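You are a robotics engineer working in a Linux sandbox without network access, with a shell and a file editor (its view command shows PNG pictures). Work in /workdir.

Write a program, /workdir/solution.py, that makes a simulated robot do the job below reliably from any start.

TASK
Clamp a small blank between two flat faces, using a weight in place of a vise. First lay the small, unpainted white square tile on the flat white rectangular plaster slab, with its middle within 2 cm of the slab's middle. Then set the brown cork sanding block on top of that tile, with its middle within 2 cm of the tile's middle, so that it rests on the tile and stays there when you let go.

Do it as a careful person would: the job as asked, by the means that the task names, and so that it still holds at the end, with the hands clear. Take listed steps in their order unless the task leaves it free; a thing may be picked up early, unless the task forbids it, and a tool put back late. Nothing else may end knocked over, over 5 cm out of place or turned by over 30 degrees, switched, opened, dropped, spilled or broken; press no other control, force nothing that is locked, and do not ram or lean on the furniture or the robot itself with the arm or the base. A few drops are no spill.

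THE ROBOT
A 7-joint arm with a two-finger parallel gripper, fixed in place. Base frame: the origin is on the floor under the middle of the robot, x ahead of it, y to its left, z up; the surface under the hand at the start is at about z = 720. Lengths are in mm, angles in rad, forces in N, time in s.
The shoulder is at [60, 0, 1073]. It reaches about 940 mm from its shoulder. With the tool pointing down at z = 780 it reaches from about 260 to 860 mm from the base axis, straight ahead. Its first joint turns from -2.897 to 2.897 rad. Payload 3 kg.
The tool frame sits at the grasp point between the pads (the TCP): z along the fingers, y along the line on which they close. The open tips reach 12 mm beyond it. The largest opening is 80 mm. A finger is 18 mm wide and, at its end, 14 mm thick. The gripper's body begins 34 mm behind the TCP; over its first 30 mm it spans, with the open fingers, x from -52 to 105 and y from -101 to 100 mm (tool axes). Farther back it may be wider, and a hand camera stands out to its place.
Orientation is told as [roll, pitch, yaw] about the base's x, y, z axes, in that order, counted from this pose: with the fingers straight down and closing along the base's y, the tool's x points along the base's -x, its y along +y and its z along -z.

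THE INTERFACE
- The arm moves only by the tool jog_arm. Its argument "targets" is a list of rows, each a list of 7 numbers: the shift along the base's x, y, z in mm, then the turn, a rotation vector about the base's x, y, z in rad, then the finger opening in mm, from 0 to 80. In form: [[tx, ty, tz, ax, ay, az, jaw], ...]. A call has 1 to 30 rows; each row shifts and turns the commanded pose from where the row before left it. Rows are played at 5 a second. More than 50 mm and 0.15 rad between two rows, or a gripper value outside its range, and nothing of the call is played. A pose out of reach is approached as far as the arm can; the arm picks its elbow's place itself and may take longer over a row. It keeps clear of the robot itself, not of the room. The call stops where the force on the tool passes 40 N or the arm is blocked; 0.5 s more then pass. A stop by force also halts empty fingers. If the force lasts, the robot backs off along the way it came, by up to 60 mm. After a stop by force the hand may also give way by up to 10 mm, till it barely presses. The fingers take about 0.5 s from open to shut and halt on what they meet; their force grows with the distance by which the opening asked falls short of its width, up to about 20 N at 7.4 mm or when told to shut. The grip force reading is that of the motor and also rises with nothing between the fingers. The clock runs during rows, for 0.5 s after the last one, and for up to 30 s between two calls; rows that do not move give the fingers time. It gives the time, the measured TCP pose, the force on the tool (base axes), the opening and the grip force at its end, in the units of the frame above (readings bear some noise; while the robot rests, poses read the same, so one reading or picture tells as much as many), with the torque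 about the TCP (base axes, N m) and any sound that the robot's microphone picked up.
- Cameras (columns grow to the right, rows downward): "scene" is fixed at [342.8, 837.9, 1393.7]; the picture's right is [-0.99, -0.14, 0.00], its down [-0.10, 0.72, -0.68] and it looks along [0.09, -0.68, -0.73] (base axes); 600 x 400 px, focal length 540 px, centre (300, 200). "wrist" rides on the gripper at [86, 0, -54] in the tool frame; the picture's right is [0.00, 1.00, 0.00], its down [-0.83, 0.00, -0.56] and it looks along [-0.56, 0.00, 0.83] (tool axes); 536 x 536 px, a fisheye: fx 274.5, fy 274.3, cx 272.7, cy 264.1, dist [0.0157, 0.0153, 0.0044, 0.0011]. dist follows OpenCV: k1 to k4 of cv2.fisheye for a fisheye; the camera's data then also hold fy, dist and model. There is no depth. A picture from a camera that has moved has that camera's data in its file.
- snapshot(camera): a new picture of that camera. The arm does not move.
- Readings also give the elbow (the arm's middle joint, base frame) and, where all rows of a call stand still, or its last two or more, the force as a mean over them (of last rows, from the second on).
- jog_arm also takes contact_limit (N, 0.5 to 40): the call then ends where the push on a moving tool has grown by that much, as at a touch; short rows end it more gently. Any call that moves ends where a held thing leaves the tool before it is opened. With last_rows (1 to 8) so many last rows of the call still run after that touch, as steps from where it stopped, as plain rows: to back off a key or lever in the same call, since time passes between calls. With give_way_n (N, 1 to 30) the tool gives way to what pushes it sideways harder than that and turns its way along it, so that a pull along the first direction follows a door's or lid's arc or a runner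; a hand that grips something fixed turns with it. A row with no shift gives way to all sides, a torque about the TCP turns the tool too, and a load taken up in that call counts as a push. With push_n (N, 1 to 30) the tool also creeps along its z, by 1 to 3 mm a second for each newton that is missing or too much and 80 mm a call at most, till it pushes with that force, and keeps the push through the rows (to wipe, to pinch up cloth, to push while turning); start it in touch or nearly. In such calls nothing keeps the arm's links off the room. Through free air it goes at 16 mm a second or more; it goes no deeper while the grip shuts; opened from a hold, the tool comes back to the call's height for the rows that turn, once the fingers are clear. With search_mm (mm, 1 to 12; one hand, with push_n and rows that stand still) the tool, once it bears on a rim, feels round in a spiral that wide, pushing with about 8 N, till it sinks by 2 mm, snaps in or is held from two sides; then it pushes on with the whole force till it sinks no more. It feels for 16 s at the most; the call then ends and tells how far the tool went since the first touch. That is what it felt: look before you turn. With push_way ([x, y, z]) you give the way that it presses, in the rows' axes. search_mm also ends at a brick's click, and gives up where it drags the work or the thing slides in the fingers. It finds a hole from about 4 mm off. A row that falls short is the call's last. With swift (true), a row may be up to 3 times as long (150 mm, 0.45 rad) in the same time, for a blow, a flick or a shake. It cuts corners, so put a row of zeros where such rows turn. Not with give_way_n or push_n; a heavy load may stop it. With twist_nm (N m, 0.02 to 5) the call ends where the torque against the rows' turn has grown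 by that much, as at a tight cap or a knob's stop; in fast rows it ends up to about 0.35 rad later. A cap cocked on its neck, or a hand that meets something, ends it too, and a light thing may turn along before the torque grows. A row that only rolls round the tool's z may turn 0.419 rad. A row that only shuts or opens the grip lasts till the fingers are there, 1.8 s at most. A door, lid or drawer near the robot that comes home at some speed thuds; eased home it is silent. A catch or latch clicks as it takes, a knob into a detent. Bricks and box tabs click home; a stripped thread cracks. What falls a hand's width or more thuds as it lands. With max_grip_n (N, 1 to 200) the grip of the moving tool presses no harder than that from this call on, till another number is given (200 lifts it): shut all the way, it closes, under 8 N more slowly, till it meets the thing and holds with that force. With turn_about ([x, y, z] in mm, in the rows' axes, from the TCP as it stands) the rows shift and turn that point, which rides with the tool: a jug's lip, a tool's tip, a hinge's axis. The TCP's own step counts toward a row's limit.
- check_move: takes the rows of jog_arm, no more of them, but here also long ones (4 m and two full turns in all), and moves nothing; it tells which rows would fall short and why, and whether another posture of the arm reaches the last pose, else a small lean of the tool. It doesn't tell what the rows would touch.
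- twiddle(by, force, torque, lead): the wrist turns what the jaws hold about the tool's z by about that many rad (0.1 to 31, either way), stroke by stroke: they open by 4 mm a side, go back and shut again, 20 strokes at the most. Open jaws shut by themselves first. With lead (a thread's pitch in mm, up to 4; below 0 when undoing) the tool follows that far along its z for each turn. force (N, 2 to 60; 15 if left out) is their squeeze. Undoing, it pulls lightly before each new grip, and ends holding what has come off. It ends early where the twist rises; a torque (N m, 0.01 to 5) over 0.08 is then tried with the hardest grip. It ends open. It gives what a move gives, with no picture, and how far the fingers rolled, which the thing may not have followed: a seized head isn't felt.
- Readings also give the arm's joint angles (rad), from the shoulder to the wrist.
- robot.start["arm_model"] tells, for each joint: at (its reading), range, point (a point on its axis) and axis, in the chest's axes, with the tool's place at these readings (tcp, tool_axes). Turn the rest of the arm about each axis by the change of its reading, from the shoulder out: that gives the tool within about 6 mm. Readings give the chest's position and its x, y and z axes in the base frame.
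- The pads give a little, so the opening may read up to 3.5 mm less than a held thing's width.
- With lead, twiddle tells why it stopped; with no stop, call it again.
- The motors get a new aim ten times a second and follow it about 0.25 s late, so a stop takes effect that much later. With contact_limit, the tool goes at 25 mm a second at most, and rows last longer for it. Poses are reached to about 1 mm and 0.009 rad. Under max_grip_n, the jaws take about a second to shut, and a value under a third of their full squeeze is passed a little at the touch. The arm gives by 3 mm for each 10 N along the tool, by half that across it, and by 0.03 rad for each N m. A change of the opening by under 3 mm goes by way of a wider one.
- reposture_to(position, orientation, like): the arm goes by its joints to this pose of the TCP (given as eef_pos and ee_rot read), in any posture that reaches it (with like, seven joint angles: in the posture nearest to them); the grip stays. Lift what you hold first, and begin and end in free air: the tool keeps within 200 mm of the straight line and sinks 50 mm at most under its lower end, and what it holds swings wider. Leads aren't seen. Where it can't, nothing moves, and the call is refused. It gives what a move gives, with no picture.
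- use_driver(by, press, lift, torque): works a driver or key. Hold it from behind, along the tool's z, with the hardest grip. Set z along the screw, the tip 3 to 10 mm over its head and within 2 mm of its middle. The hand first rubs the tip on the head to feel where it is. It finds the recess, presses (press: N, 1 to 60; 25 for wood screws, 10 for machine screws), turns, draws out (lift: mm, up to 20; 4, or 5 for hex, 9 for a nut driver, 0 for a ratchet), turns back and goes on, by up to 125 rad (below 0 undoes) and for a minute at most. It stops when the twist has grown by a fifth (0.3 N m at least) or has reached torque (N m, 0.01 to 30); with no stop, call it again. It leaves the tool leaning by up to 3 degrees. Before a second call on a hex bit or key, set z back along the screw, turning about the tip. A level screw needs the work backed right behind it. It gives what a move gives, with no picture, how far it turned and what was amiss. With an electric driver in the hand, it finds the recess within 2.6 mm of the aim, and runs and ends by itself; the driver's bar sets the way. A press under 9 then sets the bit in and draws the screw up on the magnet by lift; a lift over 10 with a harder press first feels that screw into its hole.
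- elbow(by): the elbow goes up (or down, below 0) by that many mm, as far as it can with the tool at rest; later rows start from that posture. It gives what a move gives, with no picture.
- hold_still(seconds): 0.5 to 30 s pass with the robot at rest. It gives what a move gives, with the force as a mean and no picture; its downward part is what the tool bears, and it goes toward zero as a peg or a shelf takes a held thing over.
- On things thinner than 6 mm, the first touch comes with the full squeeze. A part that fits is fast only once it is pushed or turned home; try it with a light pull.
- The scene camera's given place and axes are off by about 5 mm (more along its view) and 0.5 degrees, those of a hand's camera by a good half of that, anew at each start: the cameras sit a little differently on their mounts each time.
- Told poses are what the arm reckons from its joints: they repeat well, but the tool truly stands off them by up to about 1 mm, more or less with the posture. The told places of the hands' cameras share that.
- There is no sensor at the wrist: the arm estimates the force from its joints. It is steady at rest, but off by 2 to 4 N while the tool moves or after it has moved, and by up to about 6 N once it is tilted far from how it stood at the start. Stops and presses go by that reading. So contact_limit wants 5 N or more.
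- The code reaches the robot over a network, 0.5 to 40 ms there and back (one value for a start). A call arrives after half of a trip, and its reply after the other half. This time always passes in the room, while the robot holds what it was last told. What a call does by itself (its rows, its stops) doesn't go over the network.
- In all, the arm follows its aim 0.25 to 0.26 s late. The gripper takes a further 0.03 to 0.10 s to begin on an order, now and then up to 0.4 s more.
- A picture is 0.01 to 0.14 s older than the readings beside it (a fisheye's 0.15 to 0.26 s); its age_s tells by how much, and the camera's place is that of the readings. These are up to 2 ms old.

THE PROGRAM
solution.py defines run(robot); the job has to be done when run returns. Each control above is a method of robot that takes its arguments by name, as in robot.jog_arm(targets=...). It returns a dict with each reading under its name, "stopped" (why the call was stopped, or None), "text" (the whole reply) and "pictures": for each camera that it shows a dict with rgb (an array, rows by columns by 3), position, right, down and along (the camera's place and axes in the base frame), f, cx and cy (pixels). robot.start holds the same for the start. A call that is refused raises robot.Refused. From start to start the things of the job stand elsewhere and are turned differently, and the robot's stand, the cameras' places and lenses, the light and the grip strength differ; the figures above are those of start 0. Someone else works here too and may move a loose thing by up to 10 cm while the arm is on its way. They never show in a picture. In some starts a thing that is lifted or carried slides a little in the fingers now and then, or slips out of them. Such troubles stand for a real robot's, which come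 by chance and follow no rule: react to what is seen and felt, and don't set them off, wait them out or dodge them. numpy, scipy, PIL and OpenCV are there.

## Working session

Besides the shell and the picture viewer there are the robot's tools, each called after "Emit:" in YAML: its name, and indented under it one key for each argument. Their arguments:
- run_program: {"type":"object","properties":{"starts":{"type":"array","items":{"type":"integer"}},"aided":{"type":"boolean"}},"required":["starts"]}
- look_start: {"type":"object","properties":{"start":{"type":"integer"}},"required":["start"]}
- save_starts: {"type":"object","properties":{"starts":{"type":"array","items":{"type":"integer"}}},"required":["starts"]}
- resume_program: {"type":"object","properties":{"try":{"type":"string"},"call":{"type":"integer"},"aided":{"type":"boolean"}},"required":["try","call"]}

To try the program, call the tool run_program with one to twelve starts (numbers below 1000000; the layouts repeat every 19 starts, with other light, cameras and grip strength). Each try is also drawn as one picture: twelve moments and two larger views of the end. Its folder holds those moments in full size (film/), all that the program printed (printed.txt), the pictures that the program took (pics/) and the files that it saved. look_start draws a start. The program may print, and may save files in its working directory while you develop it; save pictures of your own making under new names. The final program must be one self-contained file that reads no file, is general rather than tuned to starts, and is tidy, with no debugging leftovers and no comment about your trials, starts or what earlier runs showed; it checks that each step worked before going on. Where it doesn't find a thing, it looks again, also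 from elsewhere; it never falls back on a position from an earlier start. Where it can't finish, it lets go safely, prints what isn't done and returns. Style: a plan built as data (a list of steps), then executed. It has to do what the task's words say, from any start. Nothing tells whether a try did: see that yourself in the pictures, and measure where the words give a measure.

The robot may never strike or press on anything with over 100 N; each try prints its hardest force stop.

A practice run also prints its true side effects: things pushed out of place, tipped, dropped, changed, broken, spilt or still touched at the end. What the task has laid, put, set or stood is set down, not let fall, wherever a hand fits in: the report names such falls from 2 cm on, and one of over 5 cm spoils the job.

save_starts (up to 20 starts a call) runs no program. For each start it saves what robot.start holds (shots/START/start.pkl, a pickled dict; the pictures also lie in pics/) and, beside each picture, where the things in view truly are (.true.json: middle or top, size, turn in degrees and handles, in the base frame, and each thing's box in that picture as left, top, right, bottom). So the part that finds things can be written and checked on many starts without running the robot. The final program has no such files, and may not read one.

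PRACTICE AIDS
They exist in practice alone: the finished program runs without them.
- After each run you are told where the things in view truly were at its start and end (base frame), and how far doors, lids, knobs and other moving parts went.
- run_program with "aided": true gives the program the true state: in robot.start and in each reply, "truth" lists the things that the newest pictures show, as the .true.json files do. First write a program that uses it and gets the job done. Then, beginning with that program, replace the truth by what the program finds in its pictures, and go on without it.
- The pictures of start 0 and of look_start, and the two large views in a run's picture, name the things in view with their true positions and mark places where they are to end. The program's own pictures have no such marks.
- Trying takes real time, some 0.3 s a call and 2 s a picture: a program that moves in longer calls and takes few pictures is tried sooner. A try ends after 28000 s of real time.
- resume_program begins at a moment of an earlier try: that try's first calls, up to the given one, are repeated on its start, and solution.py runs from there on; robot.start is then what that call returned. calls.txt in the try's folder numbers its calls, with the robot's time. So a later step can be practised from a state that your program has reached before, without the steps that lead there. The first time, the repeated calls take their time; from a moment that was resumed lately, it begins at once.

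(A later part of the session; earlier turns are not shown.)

View /workdir/runs/022_start209/film.png

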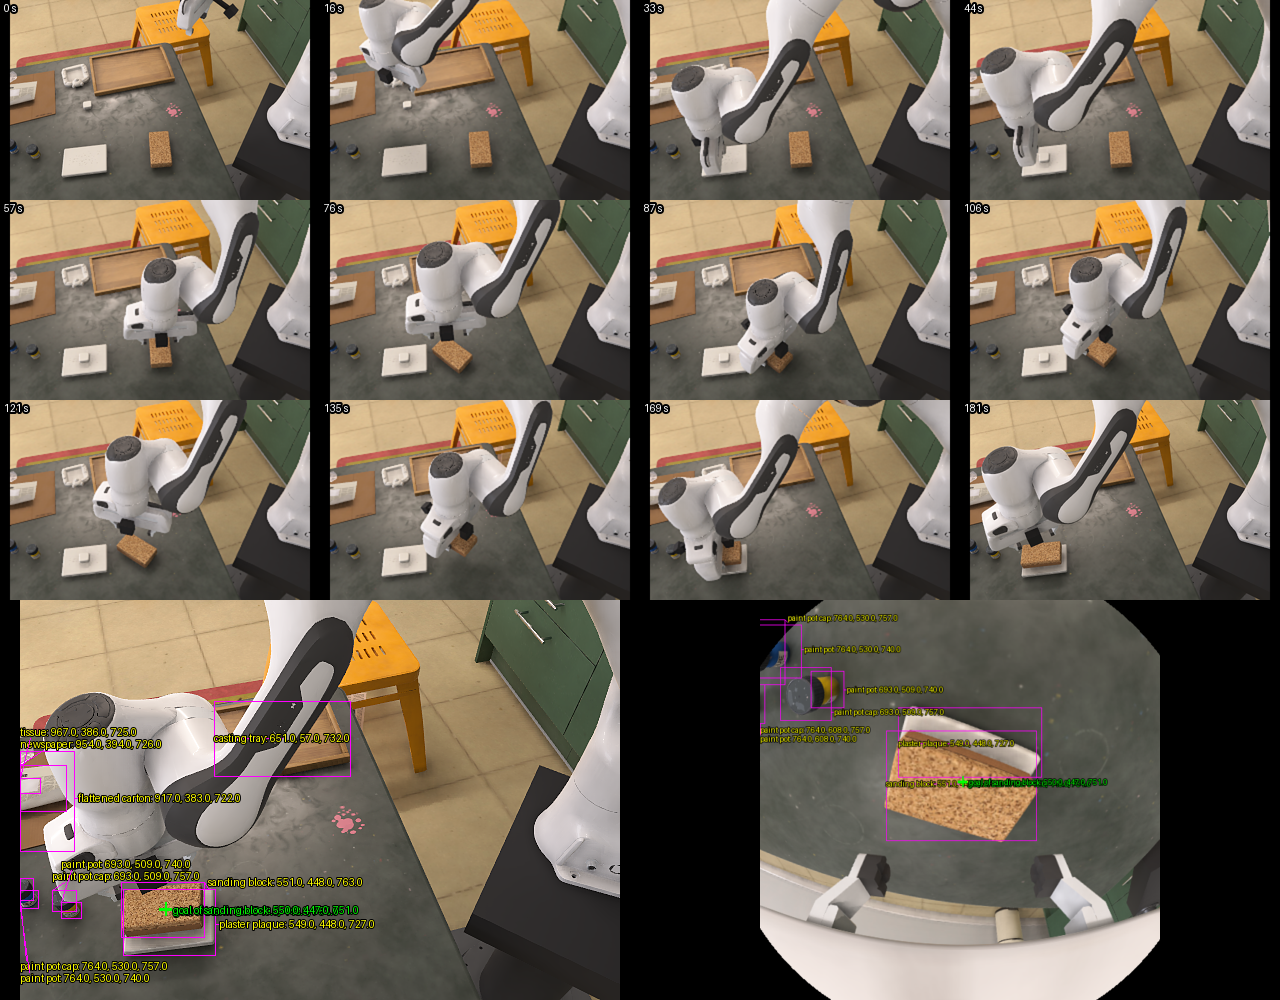

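Emit:
run_program:
  starts: [212,213,214,215,216,217,218,31415,271828,577215,141421,866025]

```text
start 212: the program ran to its end; ended at 107 s after 60 calls; force stops 0; side effects: none; picture: runs/023_start212/film.png
truly, at the start (base frame, mm): blank tile middle [511.0, 71.0, 727.0], turned 170.0 degrees; plaster plaque middle [723.0, 311.0, 727.0], turned 60.0 degrees; sanding block middle [443.0, 289.0, 735.0], turned 125.0 degrees; casting tray middle [721.0, -14.0, 732.0], turned 45.0 degrees
truly, at the end (base frame, mm): plaster plaque middle [723.0, 311.0, 727.0], turned 60.0 degrees; sanding block middle [721.0, 309.0, 763.0], turned 60.0 degrees; paint pot cap middle [764.0, 438.0, 757.0], turned 45.0 degrees; paint pot middle [764.0, 438.0, 740.0], turned 45.0 degrees; paint pot cap middle [834.0, 459.0, 757.0], turned 75.0 degrees; paint pot middle [834.0, 459.0, 740.0], turned 75.0 degrees; blank dish middle [878.0, 125.0, 734.0], turned 51.0 degrees; paint pot cap middle [835.0, 537.0, 757.0], turned 105.0 degrees; paint pot middle [835.0, 537.0, 740.0], turned 105.0 degrees; flattened carton middle [988.0, 312.0, 722.0], turned 45.0 degrees; paint pot cap middle [912.0, 558.0, 757.0], turned 135.0 degrees; newspaper middle [1025.0, 323.0, 726.0], its own corners [[991.0, 215.0, 724.0], [1136.0, 338.0, 722.0], [1056.0, 433.0, 729.0], [938.0, 287.0, 756.0]], 94% lying open; paint pot middle [912.0, 558.0, 740.0], turned 135.0 degrees; tissue middle [1038.0, 315.0, 725.0], its own corners [[1017.0, 275.0, 725.0], [1081.0, 331.0, 724.0], [1060.0, 355.0, 725.0], [996.0, 299.0, 725.0]], 100% lying open; casting tray middle [721.0, -14.0, 732.0], turned 45.0 degrees; glue bottle middle [1025.0, 514.0, 761.0], turned -165.0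 degrees
The tile rests on the slab, 4 mm from its middle.
Could not pick up the block: the fingers closed to 0 mm, not on the block's sides.
The block rests on the tile, 0 mm from its middle.
Done: the tile is clamped between the slab and the block.

start 213: the program ran to its end; ended at 80 s after 48 calls; force stops 0; side effects: none; picture: runs/023_start213/film.png
truly, at the start (base frame, mm): blank tile middle [439.0, 224.0, 727.0], turned 33.0 degrees; plaster plaque middle [555.0, 351.0, 727.0], turned -118.0 degrees; sanding block middle [514.0, 518.0, 735.0], turned 125.0 degrees
truly, at the end (base frame, mm): plaster plaque middle [555.0, 351.0, 727.0], turned -118.0 degrees; sanding block middle [553.0, 351.0, 763.0], turned 62.0 degrees; paint pot cap middle [693.0, 509.0, 757.0], turned 45.0 degrees; paint pot middle [693.0, 509.0, 740.0], turned 45.0 degrees; paint pot cap middle [764.0, 530.0, 757.0], turned 75.0 degrees; paint pot middle [764.0, 530.0, 740.0], turned 75.0 degrees; blank dish middle [807.0, 196.0, 734.0], turned 51.0 degrees; casting tray middle [651.0, 56.0, 732.0], turned 45.0 degrees; paint pot cap middle [764.0, 608.0, 757.0], turned 105.0 degrees; paint pot middle [764.0, 608.0, 740.0], turned 105.0 degrees; flattened carton middle [917.0, 382.0, 722.0], turned 45.0 degrees; paint pot cap middle [842.0, 629.0, 757.0], turned 135.0 degrees; paint pot middle [842.0, 629.0, 740.0], turned 135.0 degrees; newspaper middle [954.0, 394.0, 726.0], its own corners [[921.0, 286.0, 724.0], [1066.0, 408.0, 722.0], [985.0, 503.0, 729.0], [868.0, 358.0, 756.0]], 94% lying open; tissue middle [967.0, 386.0, 725.0], its own corners [[946.0, 346.0, 725.0], [1010.0, 402.0, 724.0], [989.0, 426.0, 725.0], [925.0, 370.0,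 725.0]], 100% lying open
The tile rests on the slab, 1 mm from its middle.
The block rests on the tile, 1 mm from its middle.
Done: the tile is clamped between the slab and the block.

start 214: the program ran to its end; ended at 80 s after 48 calls; force stops 0; side effects: none; picture: runs/023_start214/film.png
truly, at the start (base frame, mm): blank tile middle [608.0, 206.0, 727.0], turned 117.0 degrees; plaster plaque middle [388.0, 295.0, 727.0], turned -163.0 degrees; sanding block middle [415.0, 78.0, 735.0], turned 125.0 degrees; casting tray middle [651.0, 56.0, 732.0], turned 45.0 degrees; paint pot cap middle [693.0, 509.0, 757.0], turned 45.0 degrees; paint pot middle [693.0, 509.0, 740.0], turned 45.0 degrees
truly, at the end (base frame, mm): plaster plaque middle [388.0, 295.0, 727.0], turned -163.0 degrees; sanding block middle [388.0, 295.0, 763.0], turned -163.0 degrees; casting tray middle [651.0, 56.0, 732.0], turned 45.0 degrees; paint pot cap middle [693.0, 509.0, 757.0], turned 45.0 degrees; paint pot middle [693.0, 509.0, 740.0], turned 45.0 degrees; blank dish middle [807.0, 196.0, 734.0], turned 51.0 degrees
The tile rests on the slab, 2 mm from its middle.
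The block rests on the tile, 1 mm from its middle.
Done: the tile is clamped between the slab and the block.

start 215: the program ran to its end; ended at 104 s after 59 calls; force stops 0; side effects: none; picture: runs/023_start215/film.png
truly, at the start (base frame, mm): blank tile middle [296.0, 768.0, 727.0], turned 95.0 degrees; plaster plaque middle [117.0, 773.0, 727.0], turned -17.0 degrees; sanding block middle [331.0, 428.0, 735.0], turned 170.0 degrees
truly, at the end (base frame, mm): plaster plaque middle [117.0, 773.0, 727.0], turned -17.0 degrees; sanding block middle [125.0, 771.0, 763.0], turned 163.0 degrees; paint pot cap middle [230.0, 800.0, 757.0], turned 90.0 degrees; paint pot middle [230.0, 800.0, 740.0], turned 90.0 degrees; paint pot cap middle [265.0, 865.0, 757.0], turned 120.0 degrees; paint pot cap middle [210.0, 920.0, 757.0], turned 150.0 degrees; paint pot middle [265.0, 865.0, 740.0], turned 120.0 degrees; paint pot middle [210.0, 920.0, 740.0], turned 150.0 degrees; paint pot cap middle [250.0, 990.0, 757.0], turned 180.0 degrees; paint pot middle [250.0, 990.0, 740.0], turned -180.0 degrees; flattened carton middle [478.0, 869.0, 722.0], turned 90.0 degrees; newspaper middle [496.0, 903.0, 726.0], its own corners [[549.0, 803.0, 724.0], [565.0, 992.0, 722.0], [441.0, 1003.0, 729.0], [460.0, 817.0, 756.0]], 94% lying open; blank dish middle [532.0, 659.0, 734.0], turned 96.0 degrees
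Could not pick up the tile: the fingers closed to 0 mm, not on the tile's sides.
The tile rests on the slab, 8 mm from its middle.
The block rests on the tile, 1 mm from its middle.
Done: the tile is clamped between the slab and the block.

start 216: the program ran to its end; ended at 106 s after 61 calls; force stops 0; side effects: none; picture: runs/023_start216/film.png
truly, at the start (base frame, mm): blank tile middle [555.0, 428.0, 727.0], turned 137.0 degrees; plaster plaque middle [588.0, 605.0, 727.0], turned -129.0 degrees; sanding block middle [401.0, 491.0, 735.0], turned 125.0 degrees; casting tray middle [651.0, 57.0, 732.0], turned 45.0 degrees; blank dish middle [807.0, 196.0, 734.0], turned 51.0 degrees; paint pot cap middle [693.0, 509.0, 757.0], turned 45.0 degrees; paint pot middle [693.0, 509.0, 740.0], turned 45.0 degrees
truly, at the end (base frame, mm): plaster plaque middle [588.0, 605.0, 727.0], turned -129.0 degrees; sanding block middle [588.0, 606.0, 763.0], turned -129.0 degrees; paint pot cap middle [693.0, 509.0, 757.0], turned 45.0 degrees; paint pot middle [693.0, 509.0, 740.0], turned 45.0 degrees; paint pot cap middle [764.0, 608.0, 757.0], turned 105.0 degrees; paint pot cap middle [764.0, 530.0, 757.0], turned 75.0 degrees; paint pot middle [764.0, 608.0, 740.0], turned 105.0 degrees; paint pot middle [764.0, 530.0, 740.0], turned 75.0 degrees; flattened carton middle [917.0, 383.0, 722.0], turned 45.0 degrees
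Could not pick up the tile: the fingers closed to 0 mm, not on the tile's sides.
The tile rests on the slab, 1 mm from its middle.
The block rests on the tile, 1 mm from its middle.
Done: the tile is clamped between the slab and the block.

start 217: the program ran to its end; ended at 98 s after 59 calls; force stops 0; side effects: none; picture: runs/023_start217/film.png
truly, at the start (base frame, mm): blank tile middle [642.0, -308.0, 727.0], turned 110.0 degrees; plaster plaque middle [582.0, -56.0, 727.0], turned -24.0 degrees; sanding block middle [319.0, -186.0, 735.0], turned 80.0 degrees; casting tray middle [450.0, -470.0, 732.0], turned 0.0 degrees; blank dish middle [659.0, -482.0, 734.0], turned 6.0 degrees
truly, at the end (base frame, mm): plaster plaque middle [582.0, -56.0, 727.0], turned -24.0 degrees; sanding block middle [582.0, -52.0, 763.0], turned 156.0 degrees; paint pot cap middle [800.0, -180.0, 757.0], turned 0.0 degrees; paint pot middle [800.0, -180.0, 740.0], turned 0.0 degrees; paint pot cap middle [865.0, -215.0, 757.0], turned 30.0 degrees; paint pot middle [865.0, -215.0, 740.0], turned 30.0 degrees; paint pot cap middle [920.0, -160.0, 757.0], turned 60.0 degrees; paint pot middle [920.0, -160.0, 740.0], turned 60.0 degrees; paint pot cap middle [990.0, -200.0, 757.0], turned 90.0 degrees; paint pot middle [990.0, -200.0, 740.0], turned 90.0 degrees
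Could not pick up the tile: the fingers closed to 0 mm, not on the tile's sides.
The tile rests on the slab, 5 mm from its middle.
The block rests on the tile, 1 mm from its middle.
Done: the tile is clamped between the slab and the block.

start 218: the program ran to its end; ended at 81 s after 48 calls; force stops 0; side effects: none; picture: runs/023_start218/film.png
truly, at the start (base frame, mm): blank tile middle [559.0, 399.0, 727.0], turned -77.0 degrees; plaster plaque middle [685.0, 323.0, 727.0], turned 50.0 degrees; sanding block middle [445.0, 93.0, 735.0], turned 125.0 degrees
truly, at the end (base frame, mm): plaster plaque middle [685.0, 323.0, 727.0], turned 50.0 degrees; sanding block middle [686.0, 324.0, 763.0], turned -130.0 degrees; paint pot cap middle [728.0, 474.0, 757.0], turned 45.0 degrees; paint pot middle [728.0, 474.0, 740.0], turned 45.0 degrees; paint pot cap middle [799.0, 495.0, 757.0], turned 75.0 degrees; paint pot middle [799.0, 495.0, 740.0], turned 75.0 degrees; blank dish middle [843.0, 160.0, 734.0], turned 51.0 degrees; paint pot cap middle [799.0, 573.0, 757.0], turned 105.0 degrees; flattened carton middle [953.0, 347.0, 722.0], turned 45.0 degrees; paint pot middle [799.0, 573.0, 740.0], turned 105.0 degrees; newspaper middle [989.0, 358.0, 726.0], its own corners [[956.0, 250.0, 724.0], [1101.0, 373.0, 722.0], [1021.0, 468.0, 729.0], [903.0, 322.0, 756.0]], 94% lying open; casting tray middle [686.0, 21.0, 732.0], turned 45.0 degrees; paint pot cap middle [877.0, 594.0, 757.0], turned 135.0 degrees; tissue middle [1003.0, 351.0, 725.0], its own corners [[981.0, 311.0, 725.0], [1045.0, 366.0, 724.0], [1024.0, 390.0, 725.0], [960.0, 335.0, 725.0]], 100% lying open; paint pot middle [877.0, 594.0, 740.0], turned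 135.0 degrees; glue bottle middle [990.0, 549.0, 761.0], turned -165.0 degrees
The tile rests on the slab, 3 mm from its middle.
The block rests on the tile, 1 mm from its middle.
Done: the tile is clamped between the slab and the block.

start 31415: the program ran to its end; ended at 81 s after 48 calls; force stops 0; side effects: none; picture: runs/023_start31415/film.png
truly, at the start (base frame, mm): blank tile middle [642.0, -308.0, 727.0], turned 110.0 degrees; plaster plaque middle [582.0, -56.0, 727.0], turned -24.0 degrees; sanding block middle [319.0, -186.0, 735.0], turned 80.0 degrees; casting tray middle [450.0, -470.0, 732.0], turned 0.0 degrees
truly, at the end (base frame, mm): plaster plaque middle [582.0, -56.0, 727.0], turned -24.0 degrees; sanding block middle [580.0, -56.0, 763.0], turned 156.0 degrees; paint pot cap middle [800.0, -180.0, 757.0], turned 0.0 degrees; paint pot middle [800.0, -180.0, 740.0], turned 0.0 degrees; paint pot cap middle [865.0, -215.0, 757.0], turned 30.0 degrees; paint pot middle [865.0, -215.0, 740.0], turned 30.0 degrees; paint pot cap middle [920.0, -160.0, 757.0], turned 60.0 degrees; paint pot middle [920.0, -160.0, 740.0], turned 60.0 degrees; blank dish middle [659.0, -482.0, 734.0], turned 6.0 degrees; paint pot middle [990.0, -200.0, 740.0], turned 90.0 degrees; casting tray middle [450.0, -470.0, 732.0], turned 0.0 degrees
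The tile rests on the slab, 0 mm from its middle.
The block rests on the tile, 1 mm from its middle.
Done: the tile is clamped between the slab and the block.

start 271828: the program ran to its end; ended at 80 s after 48 calls; force stops 0; side effects: none; picture: runs/023_start271828/film.png
truly, at the start (base frame, mm): blank tile middle [560.0, 362.0, 727.0], turned -28.0 degrees; plaster plaque middle [442.0, 401.0, 727.0], turned 30.0 degrees; sanding block middle [354.0, 281.0, 735.0], turned 125.0 degrees
truly, at the end (base frame, mm): plaster plaque middle [442.0, 401.0, 727.0], turned 30.0 degrees; sanding block middle [442.0, 401.0, 763.0], turned 30.0 degrees; paint pot cap middle [764.0, 509.0, 757.0], turned 45.0 degrees; paint pot middle [764.0, 509.0, 740.0], turned 45.0 degrees; paint pot cap middle [834.0, 530.0, 757.0], turned 75.0 degrees
The tile rests on the slab, 1 mm from its middle.
The block rests on the tile, 0 mm from its middle.
Done: the tile is clamped between the slab and the block.

start 577215: the program ran to its end; ended at 82 s after 48 calls; force stops 0; side effects: none; picture: runs/023_start577215/film.png
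truly, at the start (base frame, mm): blank tile middle [560.0, 362.0, 727.0], turned -28.0 degrees; plaster plaque middle [442.0, 401.0, 727.0], turned 31.0 degrees; sanding block middle [354.0, 281.0, 735.0], turned 125.0 degrees; casting tray middle [721.0, 57.0, 732.0], turned 45.0 degrees
truly, at the end (base frame, mm): plaster plaque middle [442.0, 401.0, 727.0], turned 30.0 degrees; sanding block middle [437.0, 404.0, 763.0], turned 30.0 degrees; paint pot cap middle [764.0, 509.0, 757.0], turned 45.0 degrees; paint pot middle [764.0, 509.0, 740.0], turned 45.0 degrees; paint pot cap middle [834.0, 530.0, 757.0], turned 75.0 degrees
The tile rests on the slab, 6 mm from its middle.
The block rests on the tile, 0 mm from its middle.
Done: the tile is clamped between the slab and the block.

start 141421: the program ran to its end; ended at 74 s after 48 calls; force stops 0; side effects: none; picture: runs/023_start141421/film.png
truly, at the start (base frame, mm): blank tile middle [439.0, 224.0, 727.0], turned 33.0 degrees; plaster plaque middle [555.0, 351.0, 727.0], turned -118.0 degrees; sanding block middle [514.0, 518.0, 735.0], turned 125.0 degrees; casting tray middle [651.0, 57.0, 732.0], turned 45.0 degrees; blank dish middle [807.0, 196.0, 734.0], turned 51.0 degrees
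truly, at the end (base frame, mm): plaster plaque middle [555.0, 351.0, 727.0], turned -118.0 degrees; sanding block middle [556.0, 352.0, 763.0], turned 167.0 degrees; paint pot cap middle [693.0, 509.0, 757.0], turned 45.0 degrees; paint pot middle [693.0, 509.0, 740.0], turned 45.0 degrees; paint pot middle [764.0, 530.0, 740.0], turned 75.0 degrees; blank dish middle [807.0, 196.0, 734.0], turned 51.0 degrees; casting tray middle [651.0, 57.0, 732.0], turned 45.0 degrees; flattened carton middle [917.0, 383.0, 722.0], turned 45.0 degrees
The tile rests on the slab, 2 mm from its middle.
The block rests on the tile, 3 mm from its middle.
Done: the tile is clamped between the slab and the block.

start 866025: the program ran to its end; ended at 86 s after 50 calls; force stops 0; side effects: none; picture: runs/023_start866025/film.png
truly, at the start (base frame, mm): blank tile middle [608.0, 206.0, 727.0], turned 117.0 degrees; plaster plaque middle [388.0, 295.0, 727.0], turned -163.0 degrees; sanding block middle [415.0, 78.0, 735.0], turned 125.0 degrees; casting tray middle [651.0, 56.0, 732.0], turned 45.0 degrees; blank dish middle [807.0, 196.0, 734.0], turned 51.0 degrees
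truly, at the end (base frame, mm): plaster plaque middle [388.0, 296.0, 727.0], turned -163.0 degrees; sanding block middle [389.0, 297.0, 763.0], turned -163.0 degrees; casting tray middle [651.0, 56.0, 732.0], turned 45.0 degrees
The tile rests on the slab, 2 mm from its middle.
The block rests on the tile, 1 mm from its middle.
Done: the tile is clamped between the slab and the block.
```

```bash
cd /workdir && cmp solution.py runs/023_start866025/solution.py && cmp solution.py runs/022_start200/solution.py && echo identical; grep -c -i -E "truth|pickle|\.json|\.pkl" solution.py; grep -l "slipped" runs/02[23]_*/printed.txt | wc -l; cat runs/02[23]_*/printed.txt | grep -c slipped; grep -l "closed to 0" runs/02[23]_*/printed.txt | wc -l; grep -l "^Done" runs/02[23]_*/printed.txt | wc -l
```

```text
identical
0
4
7
8
24
```

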